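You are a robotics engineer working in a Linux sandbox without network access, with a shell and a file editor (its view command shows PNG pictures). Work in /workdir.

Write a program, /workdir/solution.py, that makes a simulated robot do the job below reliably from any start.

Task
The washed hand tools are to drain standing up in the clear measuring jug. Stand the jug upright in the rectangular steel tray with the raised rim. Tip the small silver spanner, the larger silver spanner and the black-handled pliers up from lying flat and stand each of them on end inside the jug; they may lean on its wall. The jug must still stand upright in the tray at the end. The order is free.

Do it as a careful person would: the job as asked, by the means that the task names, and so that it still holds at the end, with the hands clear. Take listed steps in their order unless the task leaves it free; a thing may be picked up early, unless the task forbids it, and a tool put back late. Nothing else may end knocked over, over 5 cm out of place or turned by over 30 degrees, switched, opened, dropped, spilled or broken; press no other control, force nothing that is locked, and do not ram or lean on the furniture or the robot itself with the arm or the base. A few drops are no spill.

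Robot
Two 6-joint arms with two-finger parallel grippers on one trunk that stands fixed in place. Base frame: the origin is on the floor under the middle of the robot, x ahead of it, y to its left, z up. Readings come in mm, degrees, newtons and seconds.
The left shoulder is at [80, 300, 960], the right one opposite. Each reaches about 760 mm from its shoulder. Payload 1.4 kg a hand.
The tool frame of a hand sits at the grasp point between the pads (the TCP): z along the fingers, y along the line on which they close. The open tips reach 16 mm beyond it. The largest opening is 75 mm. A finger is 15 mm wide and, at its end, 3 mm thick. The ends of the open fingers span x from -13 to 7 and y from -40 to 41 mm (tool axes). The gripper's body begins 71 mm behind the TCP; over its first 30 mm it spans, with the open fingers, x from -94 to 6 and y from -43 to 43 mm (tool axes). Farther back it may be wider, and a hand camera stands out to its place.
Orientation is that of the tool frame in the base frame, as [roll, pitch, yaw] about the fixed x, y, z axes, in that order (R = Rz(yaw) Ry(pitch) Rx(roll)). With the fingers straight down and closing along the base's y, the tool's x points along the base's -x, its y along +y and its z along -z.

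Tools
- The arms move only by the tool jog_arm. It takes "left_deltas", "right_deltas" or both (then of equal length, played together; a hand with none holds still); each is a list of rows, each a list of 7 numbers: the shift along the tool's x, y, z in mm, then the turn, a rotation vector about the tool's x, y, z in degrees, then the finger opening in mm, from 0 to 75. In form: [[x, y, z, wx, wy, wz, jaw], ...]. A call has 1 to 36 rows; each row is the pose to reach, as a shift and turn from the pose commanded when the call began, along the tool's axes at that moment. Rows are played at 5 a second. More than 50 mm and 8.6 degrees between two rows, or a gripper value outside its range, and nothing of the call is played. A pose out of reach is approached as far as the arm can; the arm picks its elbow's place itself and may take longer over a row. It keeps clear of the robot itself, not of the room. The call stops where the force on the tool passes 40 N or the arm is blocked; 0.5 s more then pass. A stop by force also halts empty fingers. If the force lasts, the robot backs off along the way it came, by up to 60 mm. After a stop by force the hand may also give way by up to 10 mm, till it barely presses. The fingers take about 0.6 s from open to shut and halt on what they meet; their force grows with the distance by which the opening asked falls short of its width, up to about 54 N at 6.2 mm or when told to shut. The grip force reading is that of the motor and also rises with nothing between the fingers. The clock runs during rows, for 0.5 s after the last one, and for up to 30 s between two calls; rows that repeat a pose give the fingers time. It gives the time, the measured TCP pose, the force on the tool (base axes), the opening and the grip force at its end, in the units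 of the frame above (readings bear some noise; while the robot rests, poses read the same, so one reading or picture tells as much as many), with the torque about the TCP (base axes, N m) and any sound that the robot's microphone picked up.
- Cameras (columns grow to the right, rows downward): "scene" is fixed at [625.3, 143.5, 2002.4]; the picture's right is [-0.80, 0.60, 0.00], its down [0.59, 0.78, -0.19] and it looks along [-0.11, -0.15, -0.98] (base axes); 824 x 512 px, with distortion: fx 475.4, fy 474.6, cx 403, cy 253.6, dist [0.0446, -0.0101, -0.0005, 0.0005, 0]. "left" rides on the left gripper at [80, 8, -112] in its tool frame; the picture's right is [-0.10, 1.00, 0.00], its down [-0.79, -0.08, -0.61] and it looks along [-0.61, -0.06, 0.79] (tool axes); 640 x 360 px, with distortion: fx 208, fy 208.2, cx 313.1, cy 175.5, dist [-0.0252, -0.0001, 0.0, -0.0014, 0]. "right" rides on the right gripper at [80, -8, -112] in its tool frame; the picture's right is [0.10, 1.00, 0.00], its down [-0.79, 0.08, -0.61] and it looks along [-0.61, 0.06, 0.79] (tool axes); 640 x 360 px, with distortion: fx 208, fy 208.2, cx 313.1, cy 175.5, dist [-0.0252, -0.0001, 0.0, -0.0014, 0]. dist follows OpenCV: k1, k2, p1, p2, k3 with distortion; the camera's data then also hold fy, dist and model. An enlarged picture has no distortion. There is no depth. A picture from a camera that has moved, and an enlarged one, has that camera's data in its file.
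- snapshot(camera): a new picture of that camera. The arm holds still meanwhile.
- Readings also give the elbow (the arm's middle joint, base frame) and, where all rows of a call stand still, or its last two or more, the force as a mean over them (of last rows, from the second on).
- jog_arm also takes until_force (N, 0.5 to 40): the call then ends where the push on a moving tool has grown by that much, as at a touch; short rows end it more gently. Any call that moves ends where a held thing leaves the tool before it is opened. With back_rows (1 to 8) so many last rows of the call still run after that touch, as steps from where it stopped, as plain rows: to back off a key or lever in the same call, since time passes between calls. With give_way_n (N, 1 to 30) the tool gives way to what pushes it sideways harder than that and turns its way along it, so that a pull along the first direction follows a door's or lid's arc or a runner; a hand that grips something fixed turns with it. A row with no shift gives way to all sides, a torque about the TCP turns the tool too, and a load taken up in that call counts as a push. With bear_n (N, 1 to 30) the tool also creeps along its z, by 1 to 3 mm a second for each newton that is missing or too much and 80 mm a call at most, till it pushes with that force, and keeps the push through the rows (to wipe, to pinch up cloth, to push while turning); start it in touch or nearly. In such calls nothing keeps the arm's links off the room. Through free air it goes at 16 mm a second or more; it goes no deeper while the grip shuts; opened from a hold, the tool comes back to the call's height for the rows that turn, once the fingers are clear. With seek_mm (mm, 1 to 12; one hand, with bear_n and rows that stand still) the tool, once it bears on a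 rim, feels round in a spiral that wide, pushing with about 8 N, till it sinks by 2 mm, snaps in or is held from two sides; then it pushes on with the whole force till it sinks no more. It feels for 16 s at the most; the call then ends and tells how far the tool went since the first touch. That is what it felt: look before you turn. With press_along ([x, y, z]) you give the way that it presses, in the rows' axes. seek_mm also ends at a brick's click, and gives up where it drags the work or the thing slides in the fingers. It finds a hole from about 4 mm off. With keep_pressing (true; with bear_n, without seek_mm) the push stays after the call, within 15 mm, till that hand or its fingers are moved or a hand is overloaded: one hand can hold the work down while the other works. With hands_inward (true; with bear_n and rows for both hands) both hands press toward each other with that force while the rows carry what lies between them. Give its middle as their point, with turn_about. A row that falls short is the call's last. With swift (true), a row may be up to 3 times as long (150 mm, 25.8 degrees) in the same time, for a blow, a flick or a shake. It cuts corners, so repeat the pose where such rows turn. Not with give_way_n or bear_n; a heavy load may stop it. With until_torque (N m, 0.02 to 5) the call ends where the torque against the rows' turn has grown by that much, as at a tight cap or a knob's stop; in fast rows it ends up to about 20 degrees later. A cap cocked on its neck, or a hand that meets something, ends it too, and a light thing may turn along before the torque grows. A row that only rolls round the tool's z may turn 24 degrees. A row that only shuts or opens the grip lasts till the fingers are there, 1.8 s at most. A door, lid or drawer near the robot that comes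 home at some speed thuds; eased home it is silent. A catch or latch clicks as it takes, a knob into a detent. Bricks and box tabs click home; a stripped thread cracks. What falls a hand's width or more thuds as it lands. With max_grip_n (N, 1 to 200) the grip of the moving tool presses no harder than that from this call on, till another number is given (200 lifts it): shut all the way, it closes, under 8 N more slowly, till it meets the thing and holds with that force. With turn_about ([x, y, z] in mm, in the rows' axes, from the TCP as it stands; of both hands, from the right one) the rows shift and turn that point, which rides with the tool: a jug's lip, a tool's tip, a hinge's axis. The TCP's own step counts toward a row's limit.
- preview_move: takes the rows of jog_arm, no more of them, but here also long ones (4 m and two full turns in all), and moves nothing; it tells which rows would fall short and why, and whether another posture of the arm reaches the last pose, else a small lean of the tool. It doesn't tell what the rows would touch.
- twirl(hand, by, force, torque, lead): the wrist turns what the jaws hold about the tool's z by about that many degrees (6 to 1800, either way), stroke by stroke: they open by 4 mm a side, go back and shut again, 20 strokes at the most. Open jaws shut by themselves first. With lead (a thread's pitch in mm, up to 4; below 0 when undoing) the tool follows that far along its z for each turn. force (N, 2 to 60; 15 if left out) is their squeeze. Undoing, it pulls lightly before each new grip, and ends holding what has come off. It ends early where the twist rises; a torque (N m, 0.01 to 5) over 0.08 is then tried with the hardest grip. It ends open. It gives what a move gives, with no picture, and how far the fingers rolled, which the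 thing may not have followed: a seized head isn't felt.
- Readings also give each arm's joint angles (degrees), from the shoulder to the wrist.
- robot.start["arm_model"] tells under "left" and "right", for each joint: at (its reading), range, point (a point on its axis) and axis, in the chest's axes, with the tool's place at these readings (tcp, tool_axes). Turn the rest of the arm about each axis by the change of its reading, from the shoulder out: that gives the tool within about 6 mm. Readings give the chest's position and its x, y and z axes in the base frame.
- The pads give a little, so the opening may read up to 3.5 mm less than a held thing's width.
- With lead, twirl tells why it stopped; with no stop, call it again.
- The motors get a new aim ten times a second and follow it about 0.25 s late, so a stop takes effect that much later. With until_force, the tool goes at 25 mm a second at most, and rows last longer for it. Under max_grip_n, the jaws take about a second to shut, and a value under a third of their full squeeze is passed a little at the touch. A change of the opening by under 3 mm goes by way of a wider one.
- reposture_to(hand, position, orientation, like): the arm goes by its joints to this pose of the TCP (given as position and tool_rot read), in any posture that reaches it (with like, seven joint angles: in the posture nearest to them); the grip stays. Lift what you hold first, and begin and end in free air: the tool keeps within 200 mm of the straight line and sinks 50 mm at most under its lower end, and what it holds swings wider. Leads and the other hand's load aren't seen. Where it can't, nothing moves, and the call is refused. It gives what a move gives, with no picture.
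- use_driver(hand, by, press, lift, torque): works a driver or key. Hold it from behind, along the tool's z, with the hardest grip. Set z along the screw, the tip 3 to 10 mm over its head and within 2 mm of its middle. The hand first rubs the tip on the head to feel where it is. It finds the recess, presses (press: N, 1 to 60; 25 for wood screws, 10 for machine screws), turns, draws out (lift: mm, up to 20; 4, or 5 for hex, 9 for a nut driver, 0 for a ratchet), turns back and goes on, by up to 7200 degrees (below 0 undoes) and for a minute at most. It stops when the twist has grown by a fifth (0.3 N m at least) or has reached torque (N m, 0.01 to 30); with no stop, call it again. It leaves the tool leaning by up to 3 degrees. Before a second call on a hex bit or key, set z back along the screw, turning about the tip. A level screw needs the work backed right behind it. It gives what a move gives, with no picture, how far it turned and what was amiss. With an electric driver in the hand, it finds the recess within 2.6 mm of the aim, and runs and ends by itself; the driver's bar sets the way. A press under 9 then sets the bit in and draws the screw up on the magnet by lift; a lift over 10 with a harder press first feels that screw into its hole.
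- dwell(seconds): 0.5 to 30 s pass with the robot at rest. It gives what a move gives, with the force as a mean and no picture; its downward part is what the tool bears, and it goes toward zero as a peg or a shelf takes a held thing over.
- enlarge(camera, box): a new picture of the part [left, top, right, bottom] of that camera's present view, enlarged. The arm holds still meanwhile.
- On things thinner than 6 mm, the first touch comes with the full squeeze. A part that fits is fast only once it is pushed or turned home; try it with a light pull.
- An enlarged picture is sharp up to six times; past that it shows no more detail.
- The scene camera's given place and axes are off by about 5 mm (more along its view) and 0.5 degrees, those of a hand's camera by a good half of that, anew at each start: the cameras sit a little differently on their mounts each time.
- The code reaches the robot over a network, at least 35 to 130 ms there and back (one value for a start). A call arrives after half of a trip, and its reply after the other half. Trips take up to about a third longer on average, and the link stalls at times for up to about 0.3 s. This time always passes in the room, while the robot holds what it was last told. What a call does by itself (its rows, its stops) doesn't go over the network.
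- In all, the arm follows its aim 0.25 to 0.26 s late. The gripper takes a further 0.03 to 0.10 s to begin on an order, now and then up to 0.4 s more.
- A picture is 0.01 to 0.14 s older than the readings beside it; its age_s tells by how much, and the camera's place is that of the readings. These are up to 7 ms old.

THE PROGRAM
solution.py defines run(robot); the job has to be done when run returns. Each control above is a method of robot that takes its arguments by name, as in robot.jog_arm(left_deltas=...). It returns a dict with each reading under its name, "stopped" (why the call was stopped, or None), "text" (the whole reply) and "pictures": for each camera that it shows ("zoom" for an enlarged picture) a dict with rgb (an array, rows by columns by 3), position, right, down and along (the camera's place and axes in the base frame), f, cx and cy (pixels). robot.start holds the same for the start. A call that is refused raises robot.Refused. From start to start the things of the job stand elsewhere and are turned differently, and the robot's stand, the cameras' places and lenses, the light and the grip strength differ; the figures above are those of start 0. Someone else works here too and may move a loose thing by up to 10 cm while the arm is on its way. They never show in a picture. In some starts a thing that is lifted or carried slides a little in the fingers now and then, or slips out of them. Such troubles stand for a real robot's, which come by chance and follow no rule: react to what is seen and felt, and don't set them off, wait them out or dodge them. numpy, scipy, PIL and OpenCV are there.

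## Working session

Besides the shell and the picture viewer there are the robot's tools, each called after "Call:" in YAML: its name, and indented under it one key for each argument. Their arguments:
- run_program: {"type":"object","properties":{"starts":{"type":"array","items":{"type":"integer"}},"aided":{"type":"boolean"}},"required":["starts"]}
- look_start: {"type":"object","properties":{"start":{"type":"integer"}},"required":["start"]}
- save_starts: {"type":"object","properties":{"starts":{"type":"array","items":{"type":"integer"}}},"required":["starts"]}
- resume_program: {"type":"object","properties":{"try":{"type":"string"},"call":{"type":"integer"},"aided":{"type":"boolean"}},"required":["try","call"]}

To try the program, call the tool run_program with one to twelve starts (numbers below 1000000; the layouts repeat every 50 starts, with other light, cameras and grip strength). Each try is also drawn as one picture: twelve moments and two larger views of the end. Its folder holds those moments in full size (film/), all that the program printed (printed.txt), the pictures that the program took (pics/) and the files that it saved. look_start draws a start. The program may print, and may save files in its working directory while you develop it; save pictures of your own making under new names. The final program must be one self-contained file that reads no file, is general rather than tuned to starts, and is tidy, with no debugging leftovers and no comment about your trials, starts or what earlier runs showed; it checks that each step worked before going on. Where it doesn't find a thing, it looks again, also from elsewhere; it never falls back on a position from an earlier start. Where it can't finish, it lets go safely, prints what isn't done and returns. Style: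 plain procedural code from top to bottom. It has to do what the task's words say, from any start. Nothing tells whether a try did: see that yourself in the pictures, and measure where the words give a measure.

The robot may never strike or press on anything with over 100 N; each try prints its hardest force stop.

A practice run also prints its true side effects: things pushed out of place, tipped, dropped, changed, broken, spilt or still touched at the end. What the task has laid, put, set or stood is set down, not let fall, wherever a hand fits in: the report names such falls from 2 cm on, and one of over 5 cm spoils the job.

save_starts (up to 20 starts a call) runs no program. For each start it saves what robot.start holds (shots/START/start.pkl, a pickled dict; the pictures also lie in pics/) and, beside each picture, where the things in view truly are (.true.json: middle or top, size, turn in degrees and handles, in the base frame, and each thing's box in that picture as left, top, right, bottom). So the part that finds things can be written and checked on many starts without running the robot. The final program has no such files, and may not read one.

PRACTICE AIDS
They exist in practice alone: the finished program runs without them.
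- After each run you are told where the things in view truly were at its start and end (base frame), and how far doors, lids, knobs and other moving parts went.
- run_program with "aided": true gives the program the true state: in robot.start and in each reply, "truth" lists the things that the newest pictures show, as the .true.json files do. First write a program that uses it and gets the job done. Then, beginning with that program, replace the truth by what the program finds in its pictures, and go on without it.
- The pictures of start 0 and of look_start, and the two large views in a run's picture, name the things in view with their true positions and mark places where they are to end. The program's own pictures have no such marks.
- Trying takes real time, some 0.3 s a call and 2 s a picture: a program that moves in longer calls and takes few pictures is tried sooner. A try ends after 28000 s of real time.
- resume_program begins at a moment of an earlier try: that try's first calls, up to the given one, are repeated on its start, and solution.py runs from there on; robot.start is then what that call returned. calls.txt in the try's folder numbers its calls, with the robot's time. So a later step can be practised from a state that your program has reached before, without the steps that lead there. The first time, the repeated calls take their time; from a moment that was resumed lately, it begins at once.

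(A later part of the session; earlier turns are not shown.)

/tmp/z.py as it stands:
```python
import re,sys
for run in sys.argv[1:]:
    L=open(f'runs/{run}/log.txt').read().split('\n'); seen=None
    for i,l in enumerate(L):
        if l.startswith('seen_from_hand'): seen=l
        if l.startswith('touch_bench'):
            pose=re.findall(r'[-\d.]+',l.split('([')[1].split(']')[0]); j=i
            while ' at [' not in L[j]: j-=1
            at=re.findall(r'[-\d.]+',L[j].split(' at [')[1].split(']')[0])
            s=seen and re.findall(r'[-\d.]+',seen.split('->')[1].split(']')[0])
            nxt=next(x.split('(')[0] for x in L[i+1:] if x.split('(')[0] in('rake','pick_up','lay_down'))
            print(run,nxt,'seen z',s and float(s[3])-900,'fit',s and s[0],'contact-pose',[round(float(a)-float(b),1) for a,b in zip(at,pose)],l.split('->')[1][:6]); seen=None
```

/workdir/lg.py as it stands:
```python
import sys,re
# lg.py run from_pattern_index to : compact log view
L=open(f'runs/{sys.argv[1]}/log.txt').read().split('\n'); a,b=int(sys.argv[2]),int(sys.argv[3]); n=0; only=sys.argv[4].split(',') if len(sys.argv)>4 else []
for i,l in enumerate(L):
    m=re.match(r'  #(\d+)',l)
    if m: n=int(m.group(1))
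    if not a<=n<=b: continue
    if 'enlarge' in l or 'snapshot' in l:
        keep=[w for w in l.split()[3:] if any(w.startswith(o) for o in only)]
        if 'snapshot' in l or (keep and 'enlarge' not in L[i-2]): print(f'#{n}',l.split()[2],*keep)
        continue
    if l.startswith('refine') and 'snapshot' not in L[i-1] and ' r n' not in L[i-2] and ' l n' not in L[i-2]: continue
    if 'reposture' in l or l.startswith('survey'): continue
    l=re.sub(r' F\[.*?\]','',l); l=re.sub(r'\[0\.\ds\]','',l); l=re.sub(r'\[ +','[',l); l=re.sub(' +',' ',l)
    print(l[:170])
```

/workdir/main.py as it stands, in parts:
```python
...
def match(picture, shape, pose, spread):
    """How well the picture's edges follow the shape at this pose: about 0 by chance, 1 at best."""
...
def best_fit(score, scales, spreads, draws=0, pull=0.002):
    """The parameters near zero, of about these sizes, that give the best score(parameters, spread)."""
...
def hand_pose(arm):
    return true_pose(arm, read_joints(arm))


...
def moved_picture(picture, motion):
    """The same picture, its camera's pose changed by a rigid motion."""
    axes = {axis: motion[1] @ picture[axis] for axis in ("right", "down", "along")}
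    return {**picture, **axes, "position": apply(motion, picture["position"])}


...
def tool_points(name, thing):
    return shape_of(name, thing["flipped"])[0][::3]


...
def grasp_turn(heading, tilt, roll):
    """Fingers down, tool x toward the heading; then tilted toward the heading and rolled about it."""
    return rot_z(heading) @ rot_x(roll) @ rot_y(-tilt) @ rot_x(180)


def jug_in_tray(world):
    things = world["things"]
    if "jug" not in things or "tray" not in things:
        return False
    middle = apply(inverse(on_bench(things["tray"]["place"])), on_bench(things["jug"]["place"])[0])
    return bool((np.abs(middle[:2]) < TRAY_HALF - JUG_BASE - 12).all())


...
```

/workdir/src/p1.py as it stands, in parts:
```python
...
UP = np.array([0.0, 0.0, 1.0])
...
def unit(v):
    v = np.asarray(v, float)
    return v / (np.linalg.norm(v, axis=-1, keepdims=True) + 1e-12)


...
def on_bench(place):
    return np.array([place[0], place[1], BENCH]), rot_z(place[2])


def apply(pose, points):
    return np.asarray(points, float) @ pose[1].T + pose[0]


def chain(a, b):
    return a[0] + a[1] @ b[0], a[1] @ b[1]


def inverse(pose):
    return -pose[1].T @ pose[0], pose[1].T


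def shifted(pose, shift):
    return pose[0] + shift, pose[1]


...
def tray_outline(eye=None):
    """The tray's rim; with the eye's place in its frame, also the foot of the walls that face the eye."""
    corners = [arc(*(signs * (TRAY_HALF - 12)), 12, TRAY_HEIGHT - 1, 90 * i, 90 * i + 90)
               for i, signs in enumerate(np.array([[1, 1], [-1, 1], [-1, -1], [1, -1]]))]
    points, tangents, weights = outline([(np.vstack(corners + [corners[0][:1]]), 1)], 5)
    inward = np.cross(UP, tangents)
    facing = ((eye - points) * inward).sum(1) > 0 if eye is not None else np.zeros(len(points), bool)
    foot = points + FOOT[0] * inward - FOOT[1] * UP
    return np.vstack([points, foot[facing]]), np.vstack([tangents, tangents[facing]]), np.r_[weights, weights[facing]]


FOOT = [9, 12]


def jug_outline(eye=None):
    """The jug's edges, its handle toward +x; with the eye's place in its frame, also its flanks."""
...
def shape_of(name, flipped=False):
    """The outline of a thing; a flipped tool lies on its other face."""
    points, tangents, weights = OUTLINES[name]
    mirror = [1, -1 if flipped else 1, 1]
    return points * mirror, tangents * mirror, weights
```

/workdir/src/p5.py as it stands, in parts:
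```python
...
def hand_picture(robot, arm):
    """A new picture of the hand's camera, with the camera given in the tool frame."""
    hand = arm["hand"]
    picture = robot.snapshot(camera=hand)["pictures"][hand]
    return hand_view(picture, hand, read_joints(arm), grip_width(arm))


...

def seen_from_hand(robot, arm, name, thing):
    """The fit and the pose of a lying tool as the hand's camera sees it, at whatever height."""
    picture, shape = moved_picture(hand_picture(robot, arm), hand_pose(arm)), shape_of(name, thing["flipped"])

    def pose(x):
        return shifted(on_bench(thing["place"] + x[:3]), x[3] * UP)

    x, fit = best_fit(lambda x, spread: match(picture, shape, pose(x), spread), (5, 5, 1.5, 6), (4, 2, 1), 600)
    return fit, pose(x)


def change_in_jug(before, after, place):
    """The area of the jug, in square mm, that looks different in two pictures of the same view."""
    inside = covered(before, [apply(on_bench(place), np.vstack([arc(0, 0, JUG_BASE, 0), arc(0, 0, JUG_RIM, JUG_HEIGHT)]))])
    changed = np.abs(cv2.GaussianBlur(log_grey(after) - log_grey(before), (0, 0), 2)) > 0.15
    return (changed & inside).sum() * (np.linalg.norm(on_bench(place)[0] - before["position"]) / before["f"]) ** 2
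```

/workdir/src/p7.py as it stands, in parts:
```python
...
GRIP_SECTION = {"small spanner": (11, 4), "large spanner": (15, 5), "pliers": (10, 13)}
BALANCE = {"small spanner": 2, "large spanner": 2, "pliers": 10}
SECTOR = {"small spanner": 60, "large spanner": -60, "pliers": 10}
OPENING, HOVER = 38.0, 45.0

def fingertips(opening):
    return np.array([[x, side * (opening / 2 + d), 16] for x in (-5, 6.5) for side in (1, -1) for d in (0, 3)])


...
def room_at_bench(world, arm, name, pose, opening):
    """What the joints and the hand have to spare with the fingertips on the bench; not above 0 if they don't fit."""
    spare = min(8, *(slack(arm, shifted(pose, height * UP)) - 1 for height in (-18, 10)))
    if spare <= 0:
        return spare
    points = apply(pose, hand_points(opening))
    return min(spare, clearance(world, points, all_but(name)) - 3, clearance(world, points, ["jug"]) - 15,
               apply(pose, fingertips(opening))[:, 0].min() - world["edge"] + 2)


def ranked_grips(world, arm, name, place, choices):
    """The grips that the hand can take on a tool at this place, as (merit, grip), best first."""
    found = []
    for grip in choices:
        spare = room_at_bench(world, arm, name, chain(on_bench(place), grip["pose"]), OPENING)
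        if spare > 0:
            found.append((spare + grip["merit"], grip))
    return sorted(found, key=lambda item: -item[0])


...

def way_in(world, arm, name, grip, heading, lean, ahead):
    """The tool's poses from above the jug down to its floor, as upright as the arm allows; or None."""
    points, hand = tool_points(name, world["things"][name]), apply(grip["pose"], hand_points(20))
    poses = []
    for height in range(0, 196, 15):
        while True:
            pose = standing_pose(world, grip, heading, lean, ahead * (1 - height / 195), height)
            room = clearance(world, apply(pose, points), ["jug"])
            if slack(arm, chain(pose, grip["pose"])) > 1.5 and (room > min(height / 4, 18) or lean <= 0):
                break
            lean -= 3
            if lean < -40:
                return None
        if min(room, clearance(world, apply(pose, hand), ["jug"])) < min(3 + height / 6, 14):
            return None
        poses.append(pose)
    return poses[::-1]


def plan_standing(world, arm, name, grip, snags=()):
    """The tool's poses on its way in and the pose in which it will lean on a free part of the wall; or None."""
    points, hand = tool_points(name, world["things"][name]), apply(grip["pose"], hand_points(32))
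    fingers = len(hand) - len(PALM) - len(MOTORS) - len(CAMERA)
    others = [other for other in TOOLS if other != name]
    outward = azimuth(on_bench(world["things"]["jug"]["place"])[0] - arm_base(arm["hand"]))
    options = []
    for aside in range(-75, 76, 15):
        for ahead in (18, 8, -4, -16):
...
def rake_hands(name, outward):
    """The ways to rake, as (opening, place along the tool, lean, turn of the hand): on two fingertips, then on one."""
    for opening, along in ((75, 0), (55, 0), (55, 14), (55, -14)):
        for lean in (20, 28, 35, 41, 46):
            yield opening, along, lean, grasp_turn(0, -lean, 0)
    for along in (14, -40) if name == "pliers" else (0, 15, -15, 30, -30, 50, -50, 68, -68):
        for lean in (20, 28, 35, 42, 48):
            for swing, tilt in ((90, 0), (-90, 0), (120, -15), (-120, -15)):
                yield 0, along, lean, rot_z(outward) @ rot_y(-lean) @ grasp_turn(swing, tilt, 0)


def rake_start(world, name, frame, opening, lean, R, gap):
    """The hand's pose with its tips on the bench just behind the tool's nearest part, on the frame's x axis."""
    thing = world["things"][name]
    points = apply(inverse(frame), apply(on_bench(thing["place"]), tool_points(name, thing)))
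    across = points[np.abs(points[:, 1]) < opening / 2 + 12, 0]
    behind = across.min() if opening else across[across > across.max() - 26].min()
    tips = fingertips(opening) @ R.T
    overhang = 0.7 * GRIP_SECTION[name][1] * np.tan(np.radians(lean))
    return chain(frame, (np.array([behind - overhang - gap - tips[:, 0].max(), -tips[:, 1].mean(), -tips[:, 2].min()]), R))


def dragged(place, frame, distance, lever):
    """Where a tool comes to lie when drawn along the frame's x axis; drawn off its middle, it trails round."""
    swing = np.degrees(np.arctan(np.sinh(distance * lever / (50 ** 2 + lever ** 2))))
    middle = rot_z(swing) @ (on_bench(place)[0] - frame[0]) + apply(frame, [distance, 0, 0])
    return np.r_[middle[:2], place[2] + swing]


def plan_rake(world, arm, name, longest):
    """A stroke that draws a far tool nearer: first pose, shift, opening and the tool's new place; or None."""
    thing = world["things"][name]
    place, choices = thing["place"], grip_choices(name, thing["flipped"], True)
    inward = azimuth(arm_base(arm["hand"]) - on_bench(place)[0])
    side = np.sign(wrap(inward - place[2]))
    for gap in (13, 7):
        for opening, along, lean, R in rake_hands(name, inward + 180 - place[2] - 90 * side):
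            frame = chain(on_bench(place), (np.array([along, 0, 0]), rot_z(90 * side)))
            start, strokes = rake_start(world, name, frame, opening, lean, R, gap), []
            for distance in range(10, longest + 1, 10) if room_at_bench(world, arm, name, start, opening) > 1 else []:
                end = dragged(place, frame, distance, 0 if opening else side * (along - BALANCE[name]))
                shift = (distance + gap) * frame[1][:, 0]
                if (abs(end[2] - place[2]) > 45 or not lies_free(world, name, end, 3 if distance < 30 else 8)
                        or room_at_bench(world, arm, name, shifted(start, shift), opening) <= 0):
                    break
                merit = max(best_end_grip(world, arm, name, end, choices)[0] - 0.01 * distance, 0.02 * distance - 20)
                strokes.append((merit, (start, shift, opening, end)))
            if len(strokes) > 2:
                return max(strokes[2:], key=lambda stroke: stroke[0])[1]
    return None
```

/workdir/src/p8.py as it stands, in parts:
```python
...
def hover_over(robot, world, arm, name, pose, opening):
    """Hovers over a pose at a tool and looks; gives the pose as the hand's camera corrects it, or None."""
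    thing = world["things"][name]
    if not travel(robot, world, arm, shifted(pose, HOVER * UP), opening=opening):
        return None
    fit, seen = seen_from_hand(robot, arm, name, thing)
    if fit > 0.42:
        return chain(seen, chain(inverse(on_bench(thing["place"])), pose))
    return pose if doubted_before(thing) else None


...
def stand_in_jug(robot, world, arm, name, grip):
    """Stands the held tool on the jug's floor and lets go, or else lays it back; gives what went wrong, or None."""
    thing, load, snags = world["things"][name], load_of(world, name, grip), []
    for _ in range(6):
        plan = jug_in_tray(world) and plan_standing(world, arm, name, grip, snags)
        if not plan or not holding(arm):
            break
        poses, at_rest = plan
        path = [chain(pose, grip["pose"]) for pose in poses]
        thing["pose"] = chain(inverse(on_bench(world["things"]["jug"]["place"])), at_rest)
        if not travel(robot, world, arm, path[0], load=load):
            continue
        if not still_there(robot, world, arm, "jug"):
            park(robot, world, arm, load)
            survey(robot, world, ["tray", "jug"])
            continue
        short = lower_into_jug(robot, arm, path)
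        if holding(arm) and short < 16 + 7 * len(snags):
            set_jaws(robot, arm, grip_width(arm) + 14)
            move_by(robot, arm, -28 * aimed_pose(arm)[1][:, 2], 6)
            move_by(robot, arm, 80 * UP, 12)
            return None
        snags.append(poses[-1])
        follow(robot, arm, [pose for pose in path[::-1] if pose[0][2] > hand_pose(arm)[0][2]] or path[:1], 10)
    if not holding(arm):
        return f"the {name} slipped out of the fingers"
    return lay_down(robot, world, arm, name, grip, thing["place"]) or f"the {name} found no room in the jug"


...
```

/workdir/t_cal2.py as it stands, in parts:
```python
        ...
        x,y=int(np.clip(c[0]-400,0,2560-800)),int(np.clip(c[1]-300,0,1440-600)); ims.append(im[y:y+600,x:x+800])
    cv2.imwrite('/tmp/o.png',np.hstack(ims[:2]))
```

```bash
cd /workdir && python - <<'EOF'
def sub(f,a,b):
    s=open(f).read(); assert s.count(a)==1,(f,a,s.count(a)); open(f,'w').write(s.replace(a,b))
sub('src/p1.py','foot = points + FOOT[0] * inward - FOOT[1] * UP','foot = points + 6.5 * inward - 10.5 * UP')
sub('src/p1.py','FOOT = [9, 12]\n\n\n','')
# hover
s=open('src/p5.py').read()
old=s[s.index('def seen_from_hand'):s.index('def change_in_jug')]
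new='''def seen_from_hand(robot, arm, name, thing, pose):
    """How well the hand's camera finds a lying tool, and the pose at it as a steep enough view corrects it."""
    picture, shape = moved_picture(hand_picture(robot, arm), hand_pose(arm)), shape_of(name, thing["flipped"])

    def varied(x):
        return shifted(on_bench(thing["place"] + x[:3]), x[3] * UP)

    x, fit = best_fit(lambda x, spread: match(picture, shape, varied(x), spread), (6, 6, 1.5, 7), (4, 2, 1), 900)
    seen = chain(varied(x), chain(inverse(on_bench(thing["place"])), pose))
    sight = unit(apply(seen, [0, 0, 16]) - picture["position"])
    return fit, shifted(seen, -x[3] * sight / sight[2]) if sight[2] < -0.8 else pose


'''
sub('src/p5.py',old,new)
sub('src/p8.py','''    fit, seen = seen_from_hand(robot, arm, name, thing)
    if fit > 0.42:
        return chain(seen, chain(inverse(on_bench(thing["place"])), pose))
''','''    fit, seen = seen_from_hand(robot, arm, name, thing, pose)
    if fit > 0.42:
        return seen
''')
# rake overhang
s=open('src/p7.py').read()
old=s[s.index('def rake_start'):s.index('def dragged')]
new='''def rake_start(world, name, frame, opening, R, gap):
    """The hand's pose with its tips on the bench just behind the tool, or its nearer handle, on the frame's x axis."""
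    thing = world["things"][name]
    points = apply(inverse(frame), apply(on_bench(thing["place"]), tool_points(name, thing)))
    across = points[np.abs(points[:, 1]) < opening / 2 + 12, 0]
    behind = across.min() if opening or np.ptp(across) < 60 else across.max() - 18
    ends = np.vstack([fingertips(opening, back) for back in range(0, 24, 2)]) @ R.T
    lowest = ends[ends[:, 2].argmin()]
    front = ends[ends[:, 2] < lowest[2] + GRIP_SECTION[name][1], 0].max()
    return chain(frame, (np.array([behind - gap - front, -ends[:8, 1].mean(), -lowest[2]]), R))


'''
sub('src/p7.py',old,new)
sub('src/p7.py','''def fingertips(opening):
    return np.array([[x, side * (opening / 2 + d), 16] for x in (-5, 6.5) for side in (1, -1) for d in (0, 3)])''',
'''def fingertips(opening, back=0):
    """The corners of the fingers' cross-sections so far behind their ends."""
    return np.array([[x, side * (opening / 2 + d), 16 - back]
                     for x in (-5 - 0.92 * back, 6.5) for side in (1, -1) for d in (0, 3 + 0.21 * back)])''')
sub('src/p7.py','''"""The ways to rake, as (opening, place along the tool, lean, turn of the hand): on two fingertips, then on one."""''','''"""The ways to rake, as (opening, place along the tool, turn of the hand): on two fingertips, then on one."""''')
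sub('src/p7.py','yield opening, along, lean, grasp_turn(0, -lean, 0)','yield opening, along, grasp_turn(0, -lean, 0)')
sub('src/p7.py','for along in (14, -40) if','for along in (-16, -45, 14) if')
sub('src/p7.py','yield 0, along, lean, rot_z','yield 0, along, rot_z')
sub('src/p7.py','for opening, along, lean, R in rake_hands','for opening, along, R in rake_hands')
sub('src/p7.py','rake_start(world, name, frame, opening, lean, R, gap), []','rake_start(world, name, frame, opening, R, gap), []')
sub('src/p7.py','for gap in (13, 7):','for gap in (11, 6):')
sub('src/p7.py','"pliers": 10}\nSECTOR','"pliers": -16}\nSECTOR')
# leeway
sub('src/p7.py','def way_in(world, arm, name, grip, heading, lean, ahead):','def way_in(world, arm, name, grip, heading, lean, ahead, leeway):')
sub('src/p7.py','grip["pose"])) > 1.5 and (room','grip["pose"])) > 1.5 - leeway / 3 and (room')
sub('src/p7.py','< min(3 + height / 6, 14):','< min(3 + height / 6, 14) - leeway:')
sub('src/p7.py','def plan_standing(world, arm, name, grip, snags=()):','def plan_standing(world, arm, name, grip, snags=(), leeway=0):')
sub('src/p7.py','''                if spare <= 0:
                    continue
                tool''','''                if spare <= -leeway:
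                    continue
                tool''')
sub('src/p7.py','''                if spare > 0:
                    apart''','''                if spare > -leeway:
                    apart''')
sub('src/p7.py','way_in(world, arm, name, grip, heading, lean, ahead)\n','way_in(world, arm, name, grip, heading, lean, ahead, leeway)\n')
sub('src/p8.py','plan = jug_in_tray(world) and plan_standing(world, arm, name, grip, snags)','plan = jug_in_tray(world) and (plan_standing(world, arm, name, grip, snags)\n                                       or plan_standing(world, arm, name, grip, snags, 4))')
EOF
sh build.sh; timeout 550 python t_stress.py 0 20
```

```text
0 True s l p:relay(a-30b10 29) pb10 1s
1 True s l:relay(a0b0 30) l pb-10 1s
2 True s l p 1s
3 True s:relay(a20b0 53) s l:rake75(80) l p:rake0(46) pb-20 3s
4 True s l:relay(a20b0 36) l pb-10 1s
5 True s:relay(a10b0 30) s l pb-10 1s
6 True s l p:relay(a-20b0 87) p 1s
7 True s l p:relay(a20b20 73) pb-10 1s
8 True s l:rake0(60) l p:rake0(120) pb10 1s
9 True s:rake75(70) s l:rake0(27) l p:rake0(110) pb10 2s
10 True s l:rake75(140) l p:rake0(39) pb-10 1s
11 True s l:relay(a20b0 25) l pb10 1s
12 True s l:relay(a-30b0 93) l p:relay(a20b-20 41) pb10 2s
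13 True s:relay(a0b0 9) s l p 1s
14 True s:relay(a0b0 8) s l pb-20 1s
15 True s l:relay(a0b0 6) l pb20 1s
16 True s l p:relay(a20b0 29) pb10 2s
17 True s l pb10 1s
18 True s l:relay(a20b0 33) l pb-20 1s
19 True s:relay(a20b0 23) s l p:rake0(19) pb-20 1s
```

Call:
run_program:
  starts: [3,4,12,8]
  aided: true

```text
start 3: the program ran to its end; ended at 302 s after 197 calls; force stops 0; side effects: none; picture: runs/016_start3/film.png
truly, at the start (base frame, mm): measuring jug middle [546.0, -357.0, 972.0], turned -99.0 degrees; drying tray top [636.0, -96.0, 901.0], turned -74.0 degrees; spanner middle [512.0, 139.0, 903.0], turned -125.0 degrees; oil jug top [548.0, -343.0, 904.0], turned -99.0 degrees; spanner middle [594.0, 333.0, 904.0], turned -82.0 degrees; circlip pliers middle [724.0, 162.0, 905.0], turned 84.0 degrees; steel tongs middle [616.0, -736.0, 908.0], turned -90.0 degrees; pliers handle middle [752.0, 140.0, 906.0], turned to -0.0 degrees (shut 0.0, open 14.0); spanners drawer middle [660.0, -400.0, 740.0], slid to 0.0 (shut 0.0, open 400.0); inspection cover middle [600.0, 660.0, 904.0], turned -90.0 degrees
truly, at the end (base frame, mm): measuring jug middle [645.0, -120.0, 976.0], turned -63.0 degrees; drying tray top [636.0, -96.0, 901.0], turned -74.0 degrees; spanner middle [674.0, -100.0, 977.0], turned 15.0 degrees; oil jug top [639.0, -107.0, 908.0], turned -63.0 degrees; spanner middle [505.0, 321.0, 904.0], turned -81.0 degrees; circlip pliers middle [724.0, 162.0, 905.0], turned 84.0 degrees
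truly, parts that move: pliers handle turns from 0 (shut) to 14 (open) degrees: -0 at the start, -0 to -0 on the way, -0 at the end; spanners drawer slides from 0 (shut) to 400 (open) mm: 0 at the start, 0 to 0 on the way, 0 at the end; bolted input shaft turns from 0 (shut) to 360 (open) degrees: 0 at the start, 0 to 0 on the way, 0 at the end; bearings drawer slides from 0 (shut) to 400 (open) mm: 0 at the start, 0 to 0 on the way, 0 at the end; bolt shank slides from 0 (shut) to 63 (open) mm: 0 at the start, 0 to 0 on the way, 0 at the end; inner mounting bolt turns from 0 (shut) to 14283 (open) degrees: 0 at the start, 0 to 0 on the way, 0 at the end
Looking again: the remaining tools are not seen or are out of reach.
Looking again: the remaining tools are not seen or are out of reach.
Not done: the large spanner does not stand in the jug.
Not done: the pliers does not stand in the jug.

start 4: the program ran to its end; ended at 363 s after 242 calls; force stops 0; side effects: none; picture: runs/016_start4/film.png
truly, at the start (base frame, mm): measuring jug middle [539.0, -471.0, 972.0], turned -23.0 degrees; drying tray top [540.0, -13.0, 901.0], turned -4.0 degrees; spanner middle [449.0, 369.0, 903.0], turned -95.0 degrees; oil jug top [526.0, -465.0, 904.0], turned -23.0 degrees; spanner middle [524.0, 206.0, 904.0], turned 81.0 degrees; circlip pliers middle [626.0, 245.0, 905.0], turned 67.0 degrees; steel tongs middle [516.0, -736.0, 908.0], turned -90.0 degrees; spanners drawer middle [560.0, -400.0, 740.0], slid to 0.0 (shut 0.0, open 400.0); pliers handle middle [647.0, 216.0, 906.0], turned to -0.0 degrees (shut 0.0, open 14.0); bearings drawer middle [560.0, -400.0, 624.0], slid to 0.0 (shut 0.0, open 400.0); drying tray middle [540.0, -13.0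, 909.0], turned -4.0 degrees; steel parts dish middle [730.0, -580.0, 921.0], turned -90.0 degrees; inspection cover middle [500.0, 660.0, 904.0], turned -90.0 degrees; heater dial middle [605.0, -868.0, 936.0], turned to 0.0 degrees (shut 0.0, open 90.0)
truly, at the end (base frame, mm): measuring jug middle [562.0, -23.0, 976.0], turned -17.0 degrees; drying tray top [540.0, -13.0, 901.0], turned -4.0 degrees; spanner middle [582.0, -33.0, 977.0], turned -20.0 degrees; oil jug top [548.0, -19.0, 908.0], turned -17.0 degrees; spanner middle [551.0, -41.0, 988.0], turned -63.0 degrees; circlip pliers middle [557.0, -37.0, 998.0], turned 154.0 degrees; inspection cover middle [500.0, 660.0, 904.0], turned -90.0 degrees; steel tongs middle [516.0, -736.0, 908.0], turned -90.0 degrees
truly, parts that move: spanners drawer slides from 0 (shut) to 400 (open) mm: 0 at the start, 0 to 0 on the way, 0 at the end; pliers handle turns from 0 (shut) to 14 (open) degrees: -0 at the start, -0 to -0 on the way, -0 at the end; bearings drawer slides from 0 (shut) to 400 (open) mm: 0 at the start, 0 to 0 on the way, 0 at the end; heater dial turns from 0 (shut) to 90 (open) degrees: 0 at the start, 0 to 0 on the way, 0 at the end; bolted input shaft turns from 0 (shut) to 360 (open) degrees: 0 at the start, 0 to 0 on the way, 0 at the end; inner mounting bolt turns from 0 (shut) to 14283 (open) degrees: 0 at the start, 0 to 0 on the way, 0 at the end; bolt shank slides from 0 (shut) to 63 (open) mm: 0 at the start, 0 to 0 on the way, 0 at the end
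The jug stands in the tray with all three tools in it.

start 12: the program ran to its end; ended at 998 s after 817 calls; force stops 0; side effects: pliers on the floor; pliers was dropped, not set down; picture: runs/016_start12/film.png
truly, at the start (base frame, mm): measuring jug middle [520.0, -276.0, 972.0], turned -21.0 degrees; drying tray top [560.0, 101.0, 901.0], turned -101.0 degrees; spanner middle [421.0, 448.0, 903.0], turned 142.0 degrees; oil jug top [506.0, -271.0, 904.0], turned -21.0 degrees; spanner middle [602.0, 322.0, 904.0], turned 23.0 degrees; circlip pliers middle [616.0, 485.0, 905.0], turned -90.0 degrees; steel tongs middle [516.0, -586.0, 908.0], turned -90.0 degrees; drying tray middle [560.0, 101.0, 909.0], turned -101.0 degrees; spanners drawer middle [560.0, -250.0, 740.0], slid to 0.0 (shut 0.0, open 400.0); pliers handle middle [586.0, 503.0, 906.0], turned to -0.0 degrees (shut 0.0, open 14.0); bearings drawer middle [560.0, -250.0, 624.0], slid to 0.0 (shut 0.0, open 400.0); steel parts dish middle [730.0, -430.0, 921.0], turned -90.0 degrees; neutral switch middle [739.0, 204.0, 910.0], turned -135.0 degrees
truly, at the end (base frame, mm): measuring jug middle [571.0, 92.0, 976.0], turned -37.0 degrees; spanner middle [588.0, 98.0, 975.0], turned -10.0 degrees; oil jug top [559.0, 100.0, 908.0], turned -37.0 degrees; spanner middle [569.0, 63.0, 992.0], turned 93.0 degrees; circlip pliers middle [210.0, 553.0, 5.0], turned 173.0 degrees; steel tongs middle [533.0, -594.0, 908.0], turned -98.0 degrees
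truly, parts that move: spanners drawer slides from 0 (shut) to 400 (open) mm: 0 at the start, 0 to 0 on the way, 0 at the end; pliers handle turns from 0 (shut) to 14 (open) degrees: -0 at the start, -0 to 2.5 on the way, -0 at the end; bearings drawer slides from 0 (shut) to 400 (open) mm: 0 at the start, 0 to 0 on the way, 0 at the end; bolted input shaft turns from 0 (shut) to 360 (open) degrees: 0 at the start, 0 to 0 on the way, 0 at the end; heater dial turns from 0 (shut) to 90 (open) degrees: 0 at the start, 0 to 0 on the way, 0 at the end; bolt shank slides from 0 (shut) to 63 (open) mm: 0 at the start, 0 to 0 on the way, 0 at the end; inner mounting bolt turns from 0 (shut) to 14283 (open) degrees: 0 at the start, 0 to 0 on the way, 0 at the end; hosed input shaft turns from 0 (shut) to 360 (open) degrees: -0 at the start, -0 to -0 on the way, -0 at the end
Looking again: the large spanner did not get to its place.
Looking again: the pliers slipped out of the fingers.
Looking again: the remaining tools are not seen or are out of reach.
Looking again: the fingers missed the pliers.
Looking again: the remaining tools are not seen or are out of reach.
Looking again: the fingers missed the pliers.
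Looking again: the remaining tools are not seen or are out of reach.
Looking again: the pliers is no longer where it was seen.
Looking again: the remaining tools are not seen or are out of reach.
Looking again: the pliers is no longer where it was seen.
Looking again: the remaining tools are not seen or are out of reach.
Looking again: the pliers is no longer where it was seen.
Looking again: the remaining tools are not seen or are out of reach.
Looking again: the pliers is no longer where it was seen.
Looking again: the remaining tools are not seen or are out of reach.
Looking again: the pliers is no longer where it was seen.
Looking again: the remaining tools are not seen or are out of reach.
Looking again: the pliers is no longer where it was seen.
Looking again: the remaining tools are not seen or are out of reach.
Looking again: the pliers is no longer where it was seen.
Looking again: the remaining tools are not seen or are out of reach.
Looking again: the pliers is no longer where it was seen.
Looking again: the remaining tools are not seen or are out of reach.
Looking again: the pliers is no longer where it was seen.
Looking again: the remaining tools are not seen or are out of reach.
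Not done: the pliers does not stand in the jug.

start 8: the program ran to its end; ended at 414 s after 273 calls; force stops 0; side effects: none; picture: runs/016_start8/film.png
truly, at the start (base frame, mm): measuring jug middle [707.0, -371.0, 972.0], turned 145.0 degrees; drying tray top [573.0, -16.0, 901.0], turned 116.0 degrees; spanner middle [510.0, 298.0, 903.0], turned -70.0 degrees; oil jug top [719.0, -379.0, 904.0], turned 145.0 degrees; spanner middle [620.0, 290.0, 904.0], turned -77.0 degrees; circlip pliers middle [700.0, 250.0, 905.0], turned -90.0 degrees; pliers handle middle [670.0, 269.0, 906.0], turned to -0.0 degrees (shut 0.0, open 14.0); spanners drawer middle [660.0, -400.0, 740.0], slid to 0.0 (shut 0.0, open 400.0); drying tray middle [573.0, -16.0, 909.0], turned 116.0 degrees; bearings drawer middle [660.0, -400.0, 624.0], slid to 0.0 (shut 0.0, open 400.0); inspection cover middle [600.0, 660.0, 904.0], turned -90.0 degrees
truly, at the end (base frame, mm): measuring jug middle [576.0, -26.0, 976.0], turned -131.0 degrees; drying tray top [573.0, -16.0, 901.0], turned 116.0 degrees; spanner middle [615.0, -35.0, 977.0], turned 156.0 degrees; oil jug top [585.0, -15.0, 908.0], turned -131.0 degrees; spanner middle [596.0, -39.0, 989.0], turned 127.0 degrees; circlip pliers middle [575.0, -33.0, 989.0], turned 150.0 degrees
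truly, parts that move: pliers handle turns from 0 (shut) to 14 (open) degrees: -0 at the start, -0 to 0.7 on the way, -0 at the end; spanners drawer slides from 0 (shut) to 400 (open) mm: 0 at the start, 0 to 0 on the way, 0 at the end; bearings drawer slides from 0 (shut) to 400 (open) mm: 0 at the start, 0 to 0 on the way, 0 at the end; bolted input shaft turns from 0 (shut) to 360 (open) degrees: 0 at the start, 0 to 0 on the way, 0 at the end; bolt shank slides from 0 (shut) to 42 (open) mm: 0 at the start, 0 to 0 on the way, 0 at the end; outer mounting bolt turns from 0 (shut) to 9474 (open) degrees: 0 at the start, 0 to 0 on the way, 0 at the end; inner mounting bolt turns from 0 (shut) to 14283 (open) degrees: 0 at the start, 0 to 0 on the way, 0 at the end
Looking again: the pliers is no longer where it was seen.
The jug stands in the tray with all three tools in it.
```

```bash
cd /workdir && python hi.py 016_start3 | head -20; python hi.py 016_start12 | head -44; python /tmp/z.py 016_start3 016_start4 016_start8 016_start12| cut -c5-110; grep -h INHAND runs/016*/log.txt
```

```text
== 016_start3
37 CAL right [0.7 0.5 0.1 1.2 2.1 0.5] [-0.1 0.6 1.5] (0.44,0.65)
55 CAL [-0.3 1.1 -0.8 -4.1 -2.2 0.9] [-20.4 4.2 1.8] (0.49,0.56)
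57 still_there(right jug) -> True 
63 still_there(right tray) -> True 
74 move_jug -> None 
81 plan_rake(large 190) -> (([614.6 336.7 916.8],.),[-100.1 -13.8 0. ],75,[507.4 321.9 277.8]) 
83 hover(large {place:[596.5 334.2 277.8] ([614.6 336.7 916.8],.)) -> (0.73,([614.6 336.7 916.8],.)) 
98 rake -> None 
105 plan_relay(right small) -> (grip(a-45 b0 [9.9 0. 15.9]),[514. -185. 270.]) 
108 hover(right small {place:[513.4 140.1 234.5] ([507.7 132. 915.9],.)) -> (0.67,([507.7 132. 915.9],.)) 
133 lay_down -> None 
141 plan_pick(right small) -> grip(a24 b0 [46.7 -0. 16.7]) 
144 hover(right small {place:[522.3 -190.7 269.6] ([522. -237.4 916.7],.)) -> (0.73,([515.2 -233.4 916.7],.)) 
159 still_there(right jug) -> True 
160 INHAND top small a24 b0 x47 F0 lean -6 tilt pred 96 true 95 centre err out 4 side -1 z -1 foot -4 az 19
178 lower_into_jug -> -0.26 
179 INHAND low small a24 b0 x47 F0 lean 10 tilt pred 80 true 78 centre err out 6 side -2 z 1 foot 17 az 19
185 change_in_jug -> 2387.73 
185 put_in_jug -> None 
== 016_start12
32 CAL right [0.2 0.7 0.6 5.2 2.3 -0.3] [11.4 8.4 -1.8] (0.49,0.70)
50 CAL [-0. -0.9 -0.5 -1.7 2.5 -0.9] [-15.1 -10.9 -0.6] (0.40,0.49)
52 still_there(right jug) -> True 
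58 still_there(right tray) -> True 
63 move_jug -> None 
78 still_there(jug) -> True 
84 still_there(tray) -> True 
96 move_jug -> None 
103 plan_pick(small) -> grip(a24 b0 [46.7 -0. 16.7]) 
106 hover(small {place:[419.6 447.9 141.6] ([383.1 476.9 916.7],.)) -> (0.68,([382.6 472.3 916.7],.)) 
119 still_there(jug) -> True 
120 INHAND top small a24 b0 x47 F0 lean -2 tilt pred 92 true 91 centre err out 7 side -4 z 0 foot -3 az -7
137 lower_into_jug -> 1.48 
138 INHAND low small a24 b0 x47 F0 lean 21 tilt pred 69 true 67 centre err out 2 side -1 z -2 foot -0 az -7
144 change_in_jug -> 1734.66 
144 put_in_jug -> None 
148 plan_relay(large) -> (grip(a-30 b0 [-7. -0. 17.1]),[510. 350. 60.]) 
150 hover(large {place:[597.8 319.4 22.7] ([591.3 316.7 917.1],.)) -> (0.74,([591.3 316.7 917.1],.)) 
162 stopped in row 13 (left hand): the held thing left the tool; the commanded pose is now the
162 lay_down -> the large did not get to its place 
174 plan_pick(large) -> grip(a12 b0 [-57.9 0. 16.7]) 
178 hover(large {place:[518.6 338.5 72.8] ([501.4 283.2 916.7],.)) -> (0.68,([494.3 282.7 916.7],.)) 
192 still_there(jug) -> True 
193 INHAND top large a12 b0 x-58 F0 lean -7 tilt pred 97 true 98 centre err out 4 side 5 z -0 foot -1 az -67
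210 lower_into_jug -> 2.31 
211 INHAND low large a12 b0 x-58 F0 lean 7 tilt pred 83 true 82 centre err out -3 side 0 z -3 foot 23 az -67
218 change_in_jug -> 3589.57 
218 put_in_jug -> None 
221 plan_relay(pliers) -> (grip(a20 b-20 [-34.9 -21.7 18.5]),[560. 460. 300.]) 
224 hover(pliers {place:[596.1 481.8 269.6] ([574.7 516.8 918.5],.)) -> (0.50,([568.2 517.4 918.5],.)) 
248 lay_down -> None 
253 plan_pick(pliers) -> grip(a24 b20 [-68. -21.9 18.4]) 
256 hover(pliers {place:[567.5 462.4 300.2] ([514.4 510.1 918.4],.)) -> (0.62,([512.4 506.8 918.4],.)) 
272 still_there(jug) -> False 
273 stopped in row 34 (left hand): the held thing left the tool; the commanded pose is now the
276 stand_in_jug -> the pliers slipped out of the fingers 
289 change_in_jug -> 0.00 
289 put_in_jug -> the pliers slipped out of the fingers 
325 plan_relay(right pliers) -> (grip(a20 b0 [44.8 -0. 16.7]),[485. -460. 90.]) 
328 hover(right pliers {place:[480.3 -591.9 88.9],F ([481.2 -547.1 916.7],.)) -> (0.43,([479.9 -538.8 916.7],.)) 
336 pick_up -> the fingers missed the pliers 
376 plan_relay(right pliers) -> (grip(a20 b0 [-35.5 31.2 16.7]),[485. -460. 90.]) 
379 hover(right pliers {place:[496.8 -561.7 96.8] ([470.1 -600.6 916.7],.)) -> (0.45,([484.7 -614.9 916.7],.)) 
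start3 rake seen z 16.799999999999955 fit 0.73 contact-pose [0.7, -0.3, -5.7]  True 
start3 pick_up seen z 15.899999999999977 fit 0.67 contact-pose [2.1, 2.4, 1.4]  True 
start3 lay_down seen z None fit None contact-pose [2.0, 3.0, -3.1]  True 
start3 pick_up seen z 16.700000000000045 fit 0.73 contact-pose [1.0, 0.0, -2.6]  True 
start4 pick_up seen z 16.700000000000045 fit 0.68 contact-pose [0.4, 0.6, -0.2]  True 
start4 pick_up seen z 16.700000000000045 fit 0.80 contact-pose [1.0, -0.7, -1.4]  True 
start4 lay_down seen z None fit None contact-pose [2.5, -1.1, 0.5]  True 
start4 pick_up seen z 16.700000000000045 fit 0.76 contact-pose [0.9, 0.8, -0.2]  True 
start4 pick_up seen z 17.799999999999955 fit 0.61 contact-pose [0.6, 0.5, 3.7]  True 
start8 pick_up seen z 16.700000000000045 fit 0.67 contact-pose [-0.2, 0.1, -2.1]  True 
start8 rake seen z 15.799999999999955 fit 0.63 contact-pose [2.1, 0.1, -3.4]  True 
start8 pick_up seen z 16.700000000000045 fit 0.71 contact-pose [0.5, 1.2, -0.4]  True 
start8 rake seen z 15.200000000000045 fit 0.41 contact-pose [4.1, -0.7, -1.4]  True 
start8 pick_up seen z 16.0 fit 0.54 contact-pose [0.0, 0.4, -2.7]  True 
start12 pick_up seen z 16.700000000000045 fit 0.68 contact-pose [-1.1, 0.1, 4.7]  True 
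start12 pick_up seen z 17.100000000000023 fit 0.74 contact-pose [0.1, 0.2, 2.2]  True 
start12 pick_up seen z 16.700000000000045 fit 0.68 contact-pose [0.4, 1.4, -0.9]  True 
start12 pick_up seen z 18.5 fit 0.50 contact-pose [0.4, 0.7, 7.0]  True 
start12 lay_down seen z None fit None contact-pose [3.8, 2.3, 0.5]  True 
start12 pick_up seen z 18.399999999999977 fit 0.62 contact-pose [-0.4, -0.1, 2.9]  True 
start12 pick_up seen z 16.700000000000045 fit 0.43 contact-pose [1.1, -3.1, 12.5]  True 
start12 pick_up seen z 16.700000000000045 fit 0.45 contact-pose [-3.3, 2.2, -0.8]  True 
INHAND top small a24 b0 x47 F0 lean -2 tilt pred 92 true 91 centre err out 7 side -4 z 0 foot -3 az -7
INHAND low small a24 b0 x47 F0 lean 21 tilt pred 69 true 67 centre err out 2 side -1 z -2 foot -0 az -7
INHAND top large a12 b0 x-58 F0 lean -7 tilt pred 97 true 98 centre err out 4 side 5 z -0 foot -1 az -67
INHAND low large a12 b0 x-58 F0 lean 7 tilt pred 83 true 82 centre err out -3 side 0 z -3 foot 23 az -67
INHAND top small a24 b0 x47 F0 lean -6 tilt pred 96 true 95 centre err out 4 side -1 z -1 foot -4 az 19
INHAND low small a24 b0 x47 F0 lean 10 tilt pred 80 true 78 centre err out 6 side -2 z 1 foot 17 az 19
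INHAND top small a24 b0 x47 F0 lean -6 tilt pred 96 true 96 centre err out -2 side -1 z 3 foot -2 az -18
INHAND low small a24 b0 x47 F0 lean 11 tilt pred 79 true 78 centre err out -2 side -1 z 2 foot 23 az -19
INHAND top large a24 b0 x55 F0 lean -11 tilt pred 101 true 102 centre err out -1 side -3 z 2 foot -4 az -63
INHAND low large a24 b0 x55 F0 lean 10 tilt pred 80 true 76 centre err out -5 side -0 z -0 foot -6 az -63
INHAND top pliers a24 b-10 x-68 F0 lean -6 tilt pred 96 true 104 centre err out 7 side -1 z 5 foot -12 az -23
INHAND low pliers a24 b-10 x-68 F0 lean 7 tilt pred 83 true 86 centre err out 3 side 0 z 1 foot 1 az -22
INHAND top small a24 b0 x-51 F0 lean -9 tilt pred 99 true 99 centre err out -3 side -5 z 2 foot -4 az -15
INHAND low small a24 b0 x-51 F0 lean 7 tilt pred 83 true 83 centre err out -5 side -6 z 1 foot 24 az -15
INHAND top large a24 b0 x-61 F0 lean -12 tilt pred 102 true 102 centre err out -0 side -5 z 0 foot -6 az -45
INHAND low large a24 b0 x-61 F0 lean 6 tilt pred 84 true 79 centre err out -7 side -6 z 1 foot 6 az -45
INHAND top pliers a0 b0 x-62 F0 lean 7 tilt pred 83 true 81 centre err out -3 side -5 z 1 foot -11 az -30
INHAND low pliers a0 b0 x-62 F0 lean 9 tilt pred 81 true 76 centre err out -8 side -6 z 4 foot 1 az -30
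```

View /workdir/runs/016_start12/film.png

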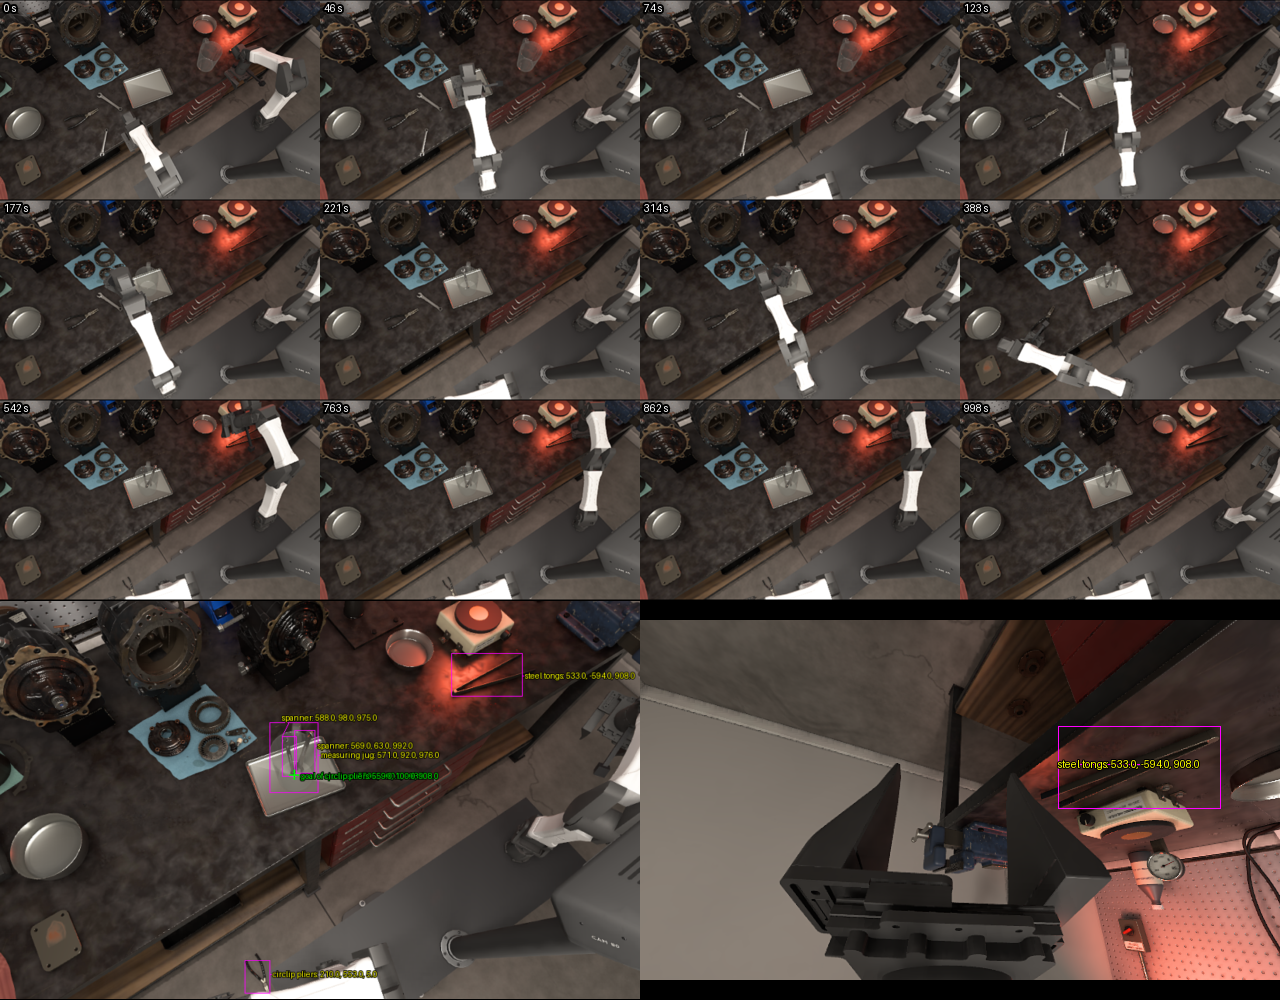

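```bash
cd /workdir && python lg.py 016_start12 51 70 jug | cut -c1-150; python lg.py 016_start12 264 276 jug,pliers | cut -c1-190;  python lg.py 016_start12 158 163 large | cut -c1-190; grep "^best_find" runs/016_start12/log.txt | grep -v None | sed -n 6,14p | cut -c1-150
```

```text
 #51 t83.5 r n20 err [-2.3 -1.6 0.1] [0.2 0.2 -0.5] at [507.5 -328.6 1103.7] w50.1/50 g0.0 
#52 scene jug[520,-276,972]y-21t0z900
refine(pic jug [500.2 -271.2 337.7]) -> (0.52,[500.2 -271.1 337.8]) 
still_there(right jug) -> True 
 #53 t86.2 r n10 err [1.1 -1. -0.6] [0.2 0.5 -0.4] at [510.7 -328.2 1038.1] w50.1/50 g0.1 
 #54 t87.4 r n1 err [1.5 -0.6 -0.3] [0. 0.4 -0.2] at [511.1 -327.9 1038.3] w4.0/0 g55.8 
 #55 t89.8 r n9 err [-4.3 -0.2 -11.9] [-0.1 2.1 -0.4] at [504.6 -327.5 1067.7] w3.9/0 g56.2 
 #56 t91.6 r n6 err [-4.4 0. -11.4] [-0.2 2. -0.4] at [504.9 -326.9 1078.8] w3.9/0 g55.7 
 #57 t97.2 r n25 err [-1.1 -2.2 14.1] [1.2 -1.3 0.1] at [563.9 42.8 1102.9] w2.9/0 g55.8 
#58 scene jug[572,80,979]y-27t2z902
refine(pic tray [554.6 101.2 78.9]) -> (0.87,[554.6 101.2 78.8]) 
still_there(right tray) -> True 
 #59 t100.5 r n13 err [3.6 0.5 12.3] [1.2 -1.4 -0.3] at [568.4 46.5 1050.1] w2.9/0 g56.2 
 #60 t101.2 r n1 err [3.1 0.2 15.9] [1.4 -1.6 -0.2] at [568. 45.8 1050.2] w2.9/0 g55.9 
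 #61 t102.0 r n1 err [3.1 1.3 19.9] [1.7 -2. -0.2] at [567.9 47.1 1049.7] w2.9/0 g56.2 
lower_to_touch(right 1023.31 5) -> True 
carry_jug(right ([30.2 -48.3 138.6],.) [554.6 101.2 337.7]) -> None 
 #62 t103.0 r n1 err [2.2 0.5 14.6] [1.3 -1.4 -0.3] at [567. 46.4 1044.9] w29.9/30 g0.1 
 #63 t105.7 r n10 err [2. 0.2 16.8] [1.9 -2.3 -0.2] at [567.1 46. 1112. ] w29.9/30 g0.0 
move_jug(right ([30.2 -48.3 138.6],.) [554.6 101.2 337.7]) -> None 
 #64 t112.9 r n33 err [1.2 -3. -0.1] [-0.4 0. -0.1] at [150. -525.2 1072.2] w29.9/30 g0.1 
#66 scene jug[597,89,976]y-38t0z904
 #264 t381.8 l n1 err [-2.3 1.7 11.1] [-1. -0.8 0.1] at [511.9 507. 921.2] w38.2/38 g0.7 
 #265 t382.6 l n1 err [-2.2 1.8 15. ] [-0.9 -1.2 0.2] at [512. 506.7 921.3] w38.2/38 g0.4 
lower_to_touch(left 896.38 11) -> True 
touch_bench(left ([512.4 506.8 918.4],.)) -> True 
 #266 t383.4 l n1 err [-1.2 1.9 15. ] [-0.6 -1.2 0.3] at [513.1 507.3 919.3] w26.2/26 g0.5 
 #267 t384.1 l n1 err [-0.7 2. 15.6] [-0.5 -1.3 0.3] at [513.6 506.6 917.6] w18.2/18 g0.1 
 #268 t385.5 l n1 err [0.4 1.8 15.1] [-0.1 -1.4 0.1] at [515.2 506.5 917.8] w9.3/0 g56.1 
 #269 t388.3 l n11 err [-4.8 -0.5 -8.3] [-0.2 1.6 0.3] at [509.8 505.1 949.4] w8.9/0 g56.0 
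pick_up(left pliers grip(a24 b20 [-68. -21.9 18.4])) -> None 
 #270 t394.5 l n27 err [3.8 1.2 -23.3] [0.6 4.6 0.3] at [479.6 212.6 1298.6] w8.8/0 g55.8 
 #271 t398.9 l n19 err [-5. 0.4 -13.7] [1.3 3.1 0.1] at [532.2 134.6 1241.1] w8.8/0 g56.0 
#272 scene jug[571,92,976]y-37t0z904 pliers[555,82,1184]y-99t89z1092
refine(pic jug [557.6 98.9 322.2]) -> (0.06,[556.5 98.7 322.8]) 
still_there(left jug) -> False 
 #273 t406.4 l n36 err [29.5 3.3 9.9] [0.6 -0.8 -5.6] at [154.6 534.9 1121.5] w0.1/0 g40.6 stopped in row 34 (left hand): the held thing left the tool; the commanded pose
#275 scene jug[571,92,976]y-37t0z904 pliers[210,553,5]y173t180z-2
stand_in_jug(left pliers grip(a24 b20 [-68. -21.9 18.4])) -> the pliers slipped out of the fingers 
 #158 t236.0 l n1 err [-0.4 -0.1 10.2] [0. -0.2 -0. ] at [591.7 317.3 919.8] w37.7/38 g0.2 
 #159 t236.7 l n1 err [-0.5 0.1 13.7] [0.1 -0.7 -0.1] at [591.4 316.9 919.3] w37.7/38 g0.0 
lower_to_touch(left 895.11 11) -> True 
touch_bench(left ([591.3 316.7 917.1],.)) -> True 
 #160 t237.9 l n1 err [-0.8 2.2 14. ] [0.6 -0.7 0.1] at [591.3 319.1 918.9] w12.3/0 g55.4 
 #161 t240.7 l n11 err [-2.4 1.2 -1.3] [0.3 0.6 0. ] at [589.9 318.1 956.3] w12.3/0 g56.0 
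pick_up(left large spanner grip(a-30 b0 [-7. -0. 17.1])) -> None 
 #162 t244.0 l n13 err [0.2 -3.3 8.9] [-0.1 -1.2 -0.4] at [506.1 340.8 965.6] w0.0/0 g43.1 stopped in row 13 (left hand): the held thing left the tool; the commanded pose
lay_down(left large spanner grip(a-30 b0 [-7. -0. 17.1]) [510. 350. 60.]) -> the large spanner did not get to its place 
 #163 t248.4 l n19 err [0.2 2.3 1.5] [0.2 -0.7 0.2] at [129.7 548.2 1089.7] w0.0/0 g43.3 
best_find(jug (pic,pic,pic,pic) {4.0:.,142.0:.}) -> {place:[582.6 95.8 321.2],flipped:False,fit:0.51} [0.8s]
best_find(large spanner (pic,pic,pic,pic) {4.0:.}) -> {place:[518.6 338.5 72.8],flipped:False,fit:0.84} [1.1s]
best_find(pliers (pic) {4.0:.}) -> {place:[ 474.1 -589.2  87.5],flipped:True,fit:0.53} [0.9s]
best_find(pliers (pic) {4.0:.}) -> {place:[ 480.3 -591.9  88.9],flipped:True,fit:0.53} [1.0s]
best_find(pliers (pic) {4.0:.}) -> {place:[ 484.2 -567.8  90.7],flipped:True,fit:0.51} [1.1s]
best_find(pliers (pic) {4.0:.}) -> {place:[ 496.8 -561.7  96.8],flipped:False,fit:0.55} [1.1s]
best_find(pliers (pic) {4.0:.}) -> {place:[ 490.3 -592.8  79.6],flipped:True,fit:0.55} [1.0s]
best_find(pliers (pic) {4.0:.}) -> {place:[ 499.4 -588.3  80.3],flipped:True,fit:0.59} [0.8s]
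best_find(pliers (pic) {4.0:.}) -> {place:[ 490.9 -593.6  80. ],flipped:True,fit:0.57} [0.9s]
```

```bash
cd /workdir && ls runs/016_start12/film | tr '\n' ' '; python - <<'EOF'
import glob,cv2,numpy as np,re
L=open('runs/016_start12/log.txt').read().split('\n')
n=[int(re.match(r'  #(\d+)',l).group(1)) for l in L if re.match(r'  #\d+ enlarge',l)]
F=sorted(glob.glob('runs/016_start12/pics/*_zoom.png'))
print(len(n),len(F))
ims=[cv2.imread(F[n.index(k)]) for k in (52,58,272)]
print([i.shape for i in ims])
cv2.imwrite('/tmp/o.png',np.hstack([cv2.resize(i,(620,385)) for i in ims]))
EOF
grep "^  #5[6-9] \|^  #6[0-3] " runs/016_start12/log.txt | grep -o "^  #[0-9]*\|F\[.*\]" | tr '\n' ' '
```

```text
00_0s.png 01_46s.png 02_74s.png 03_123s.png 04_177s.png 05_221s.png 06_314s.png 07_388s.png 08_542s.png 09_763s.png 10_862s.png 11_998s.png 366 366
[(511, 824, 3), (511, 824, 3), (511, 824, 3)]
  #56 F[-4.2, 1.4, -5.0]   #57 F[-6.5, -7.4, -3.4]   #58   #59 F[5.0, 4.0, 4.9]   #60 F[5.0, 4.4, 6.4]   #61 F[8.4, 5.9, 9.6]   #62 F[2.1, 1.6, 3.3]   #63 F[-6.7, -6.3, -3.4] 
```

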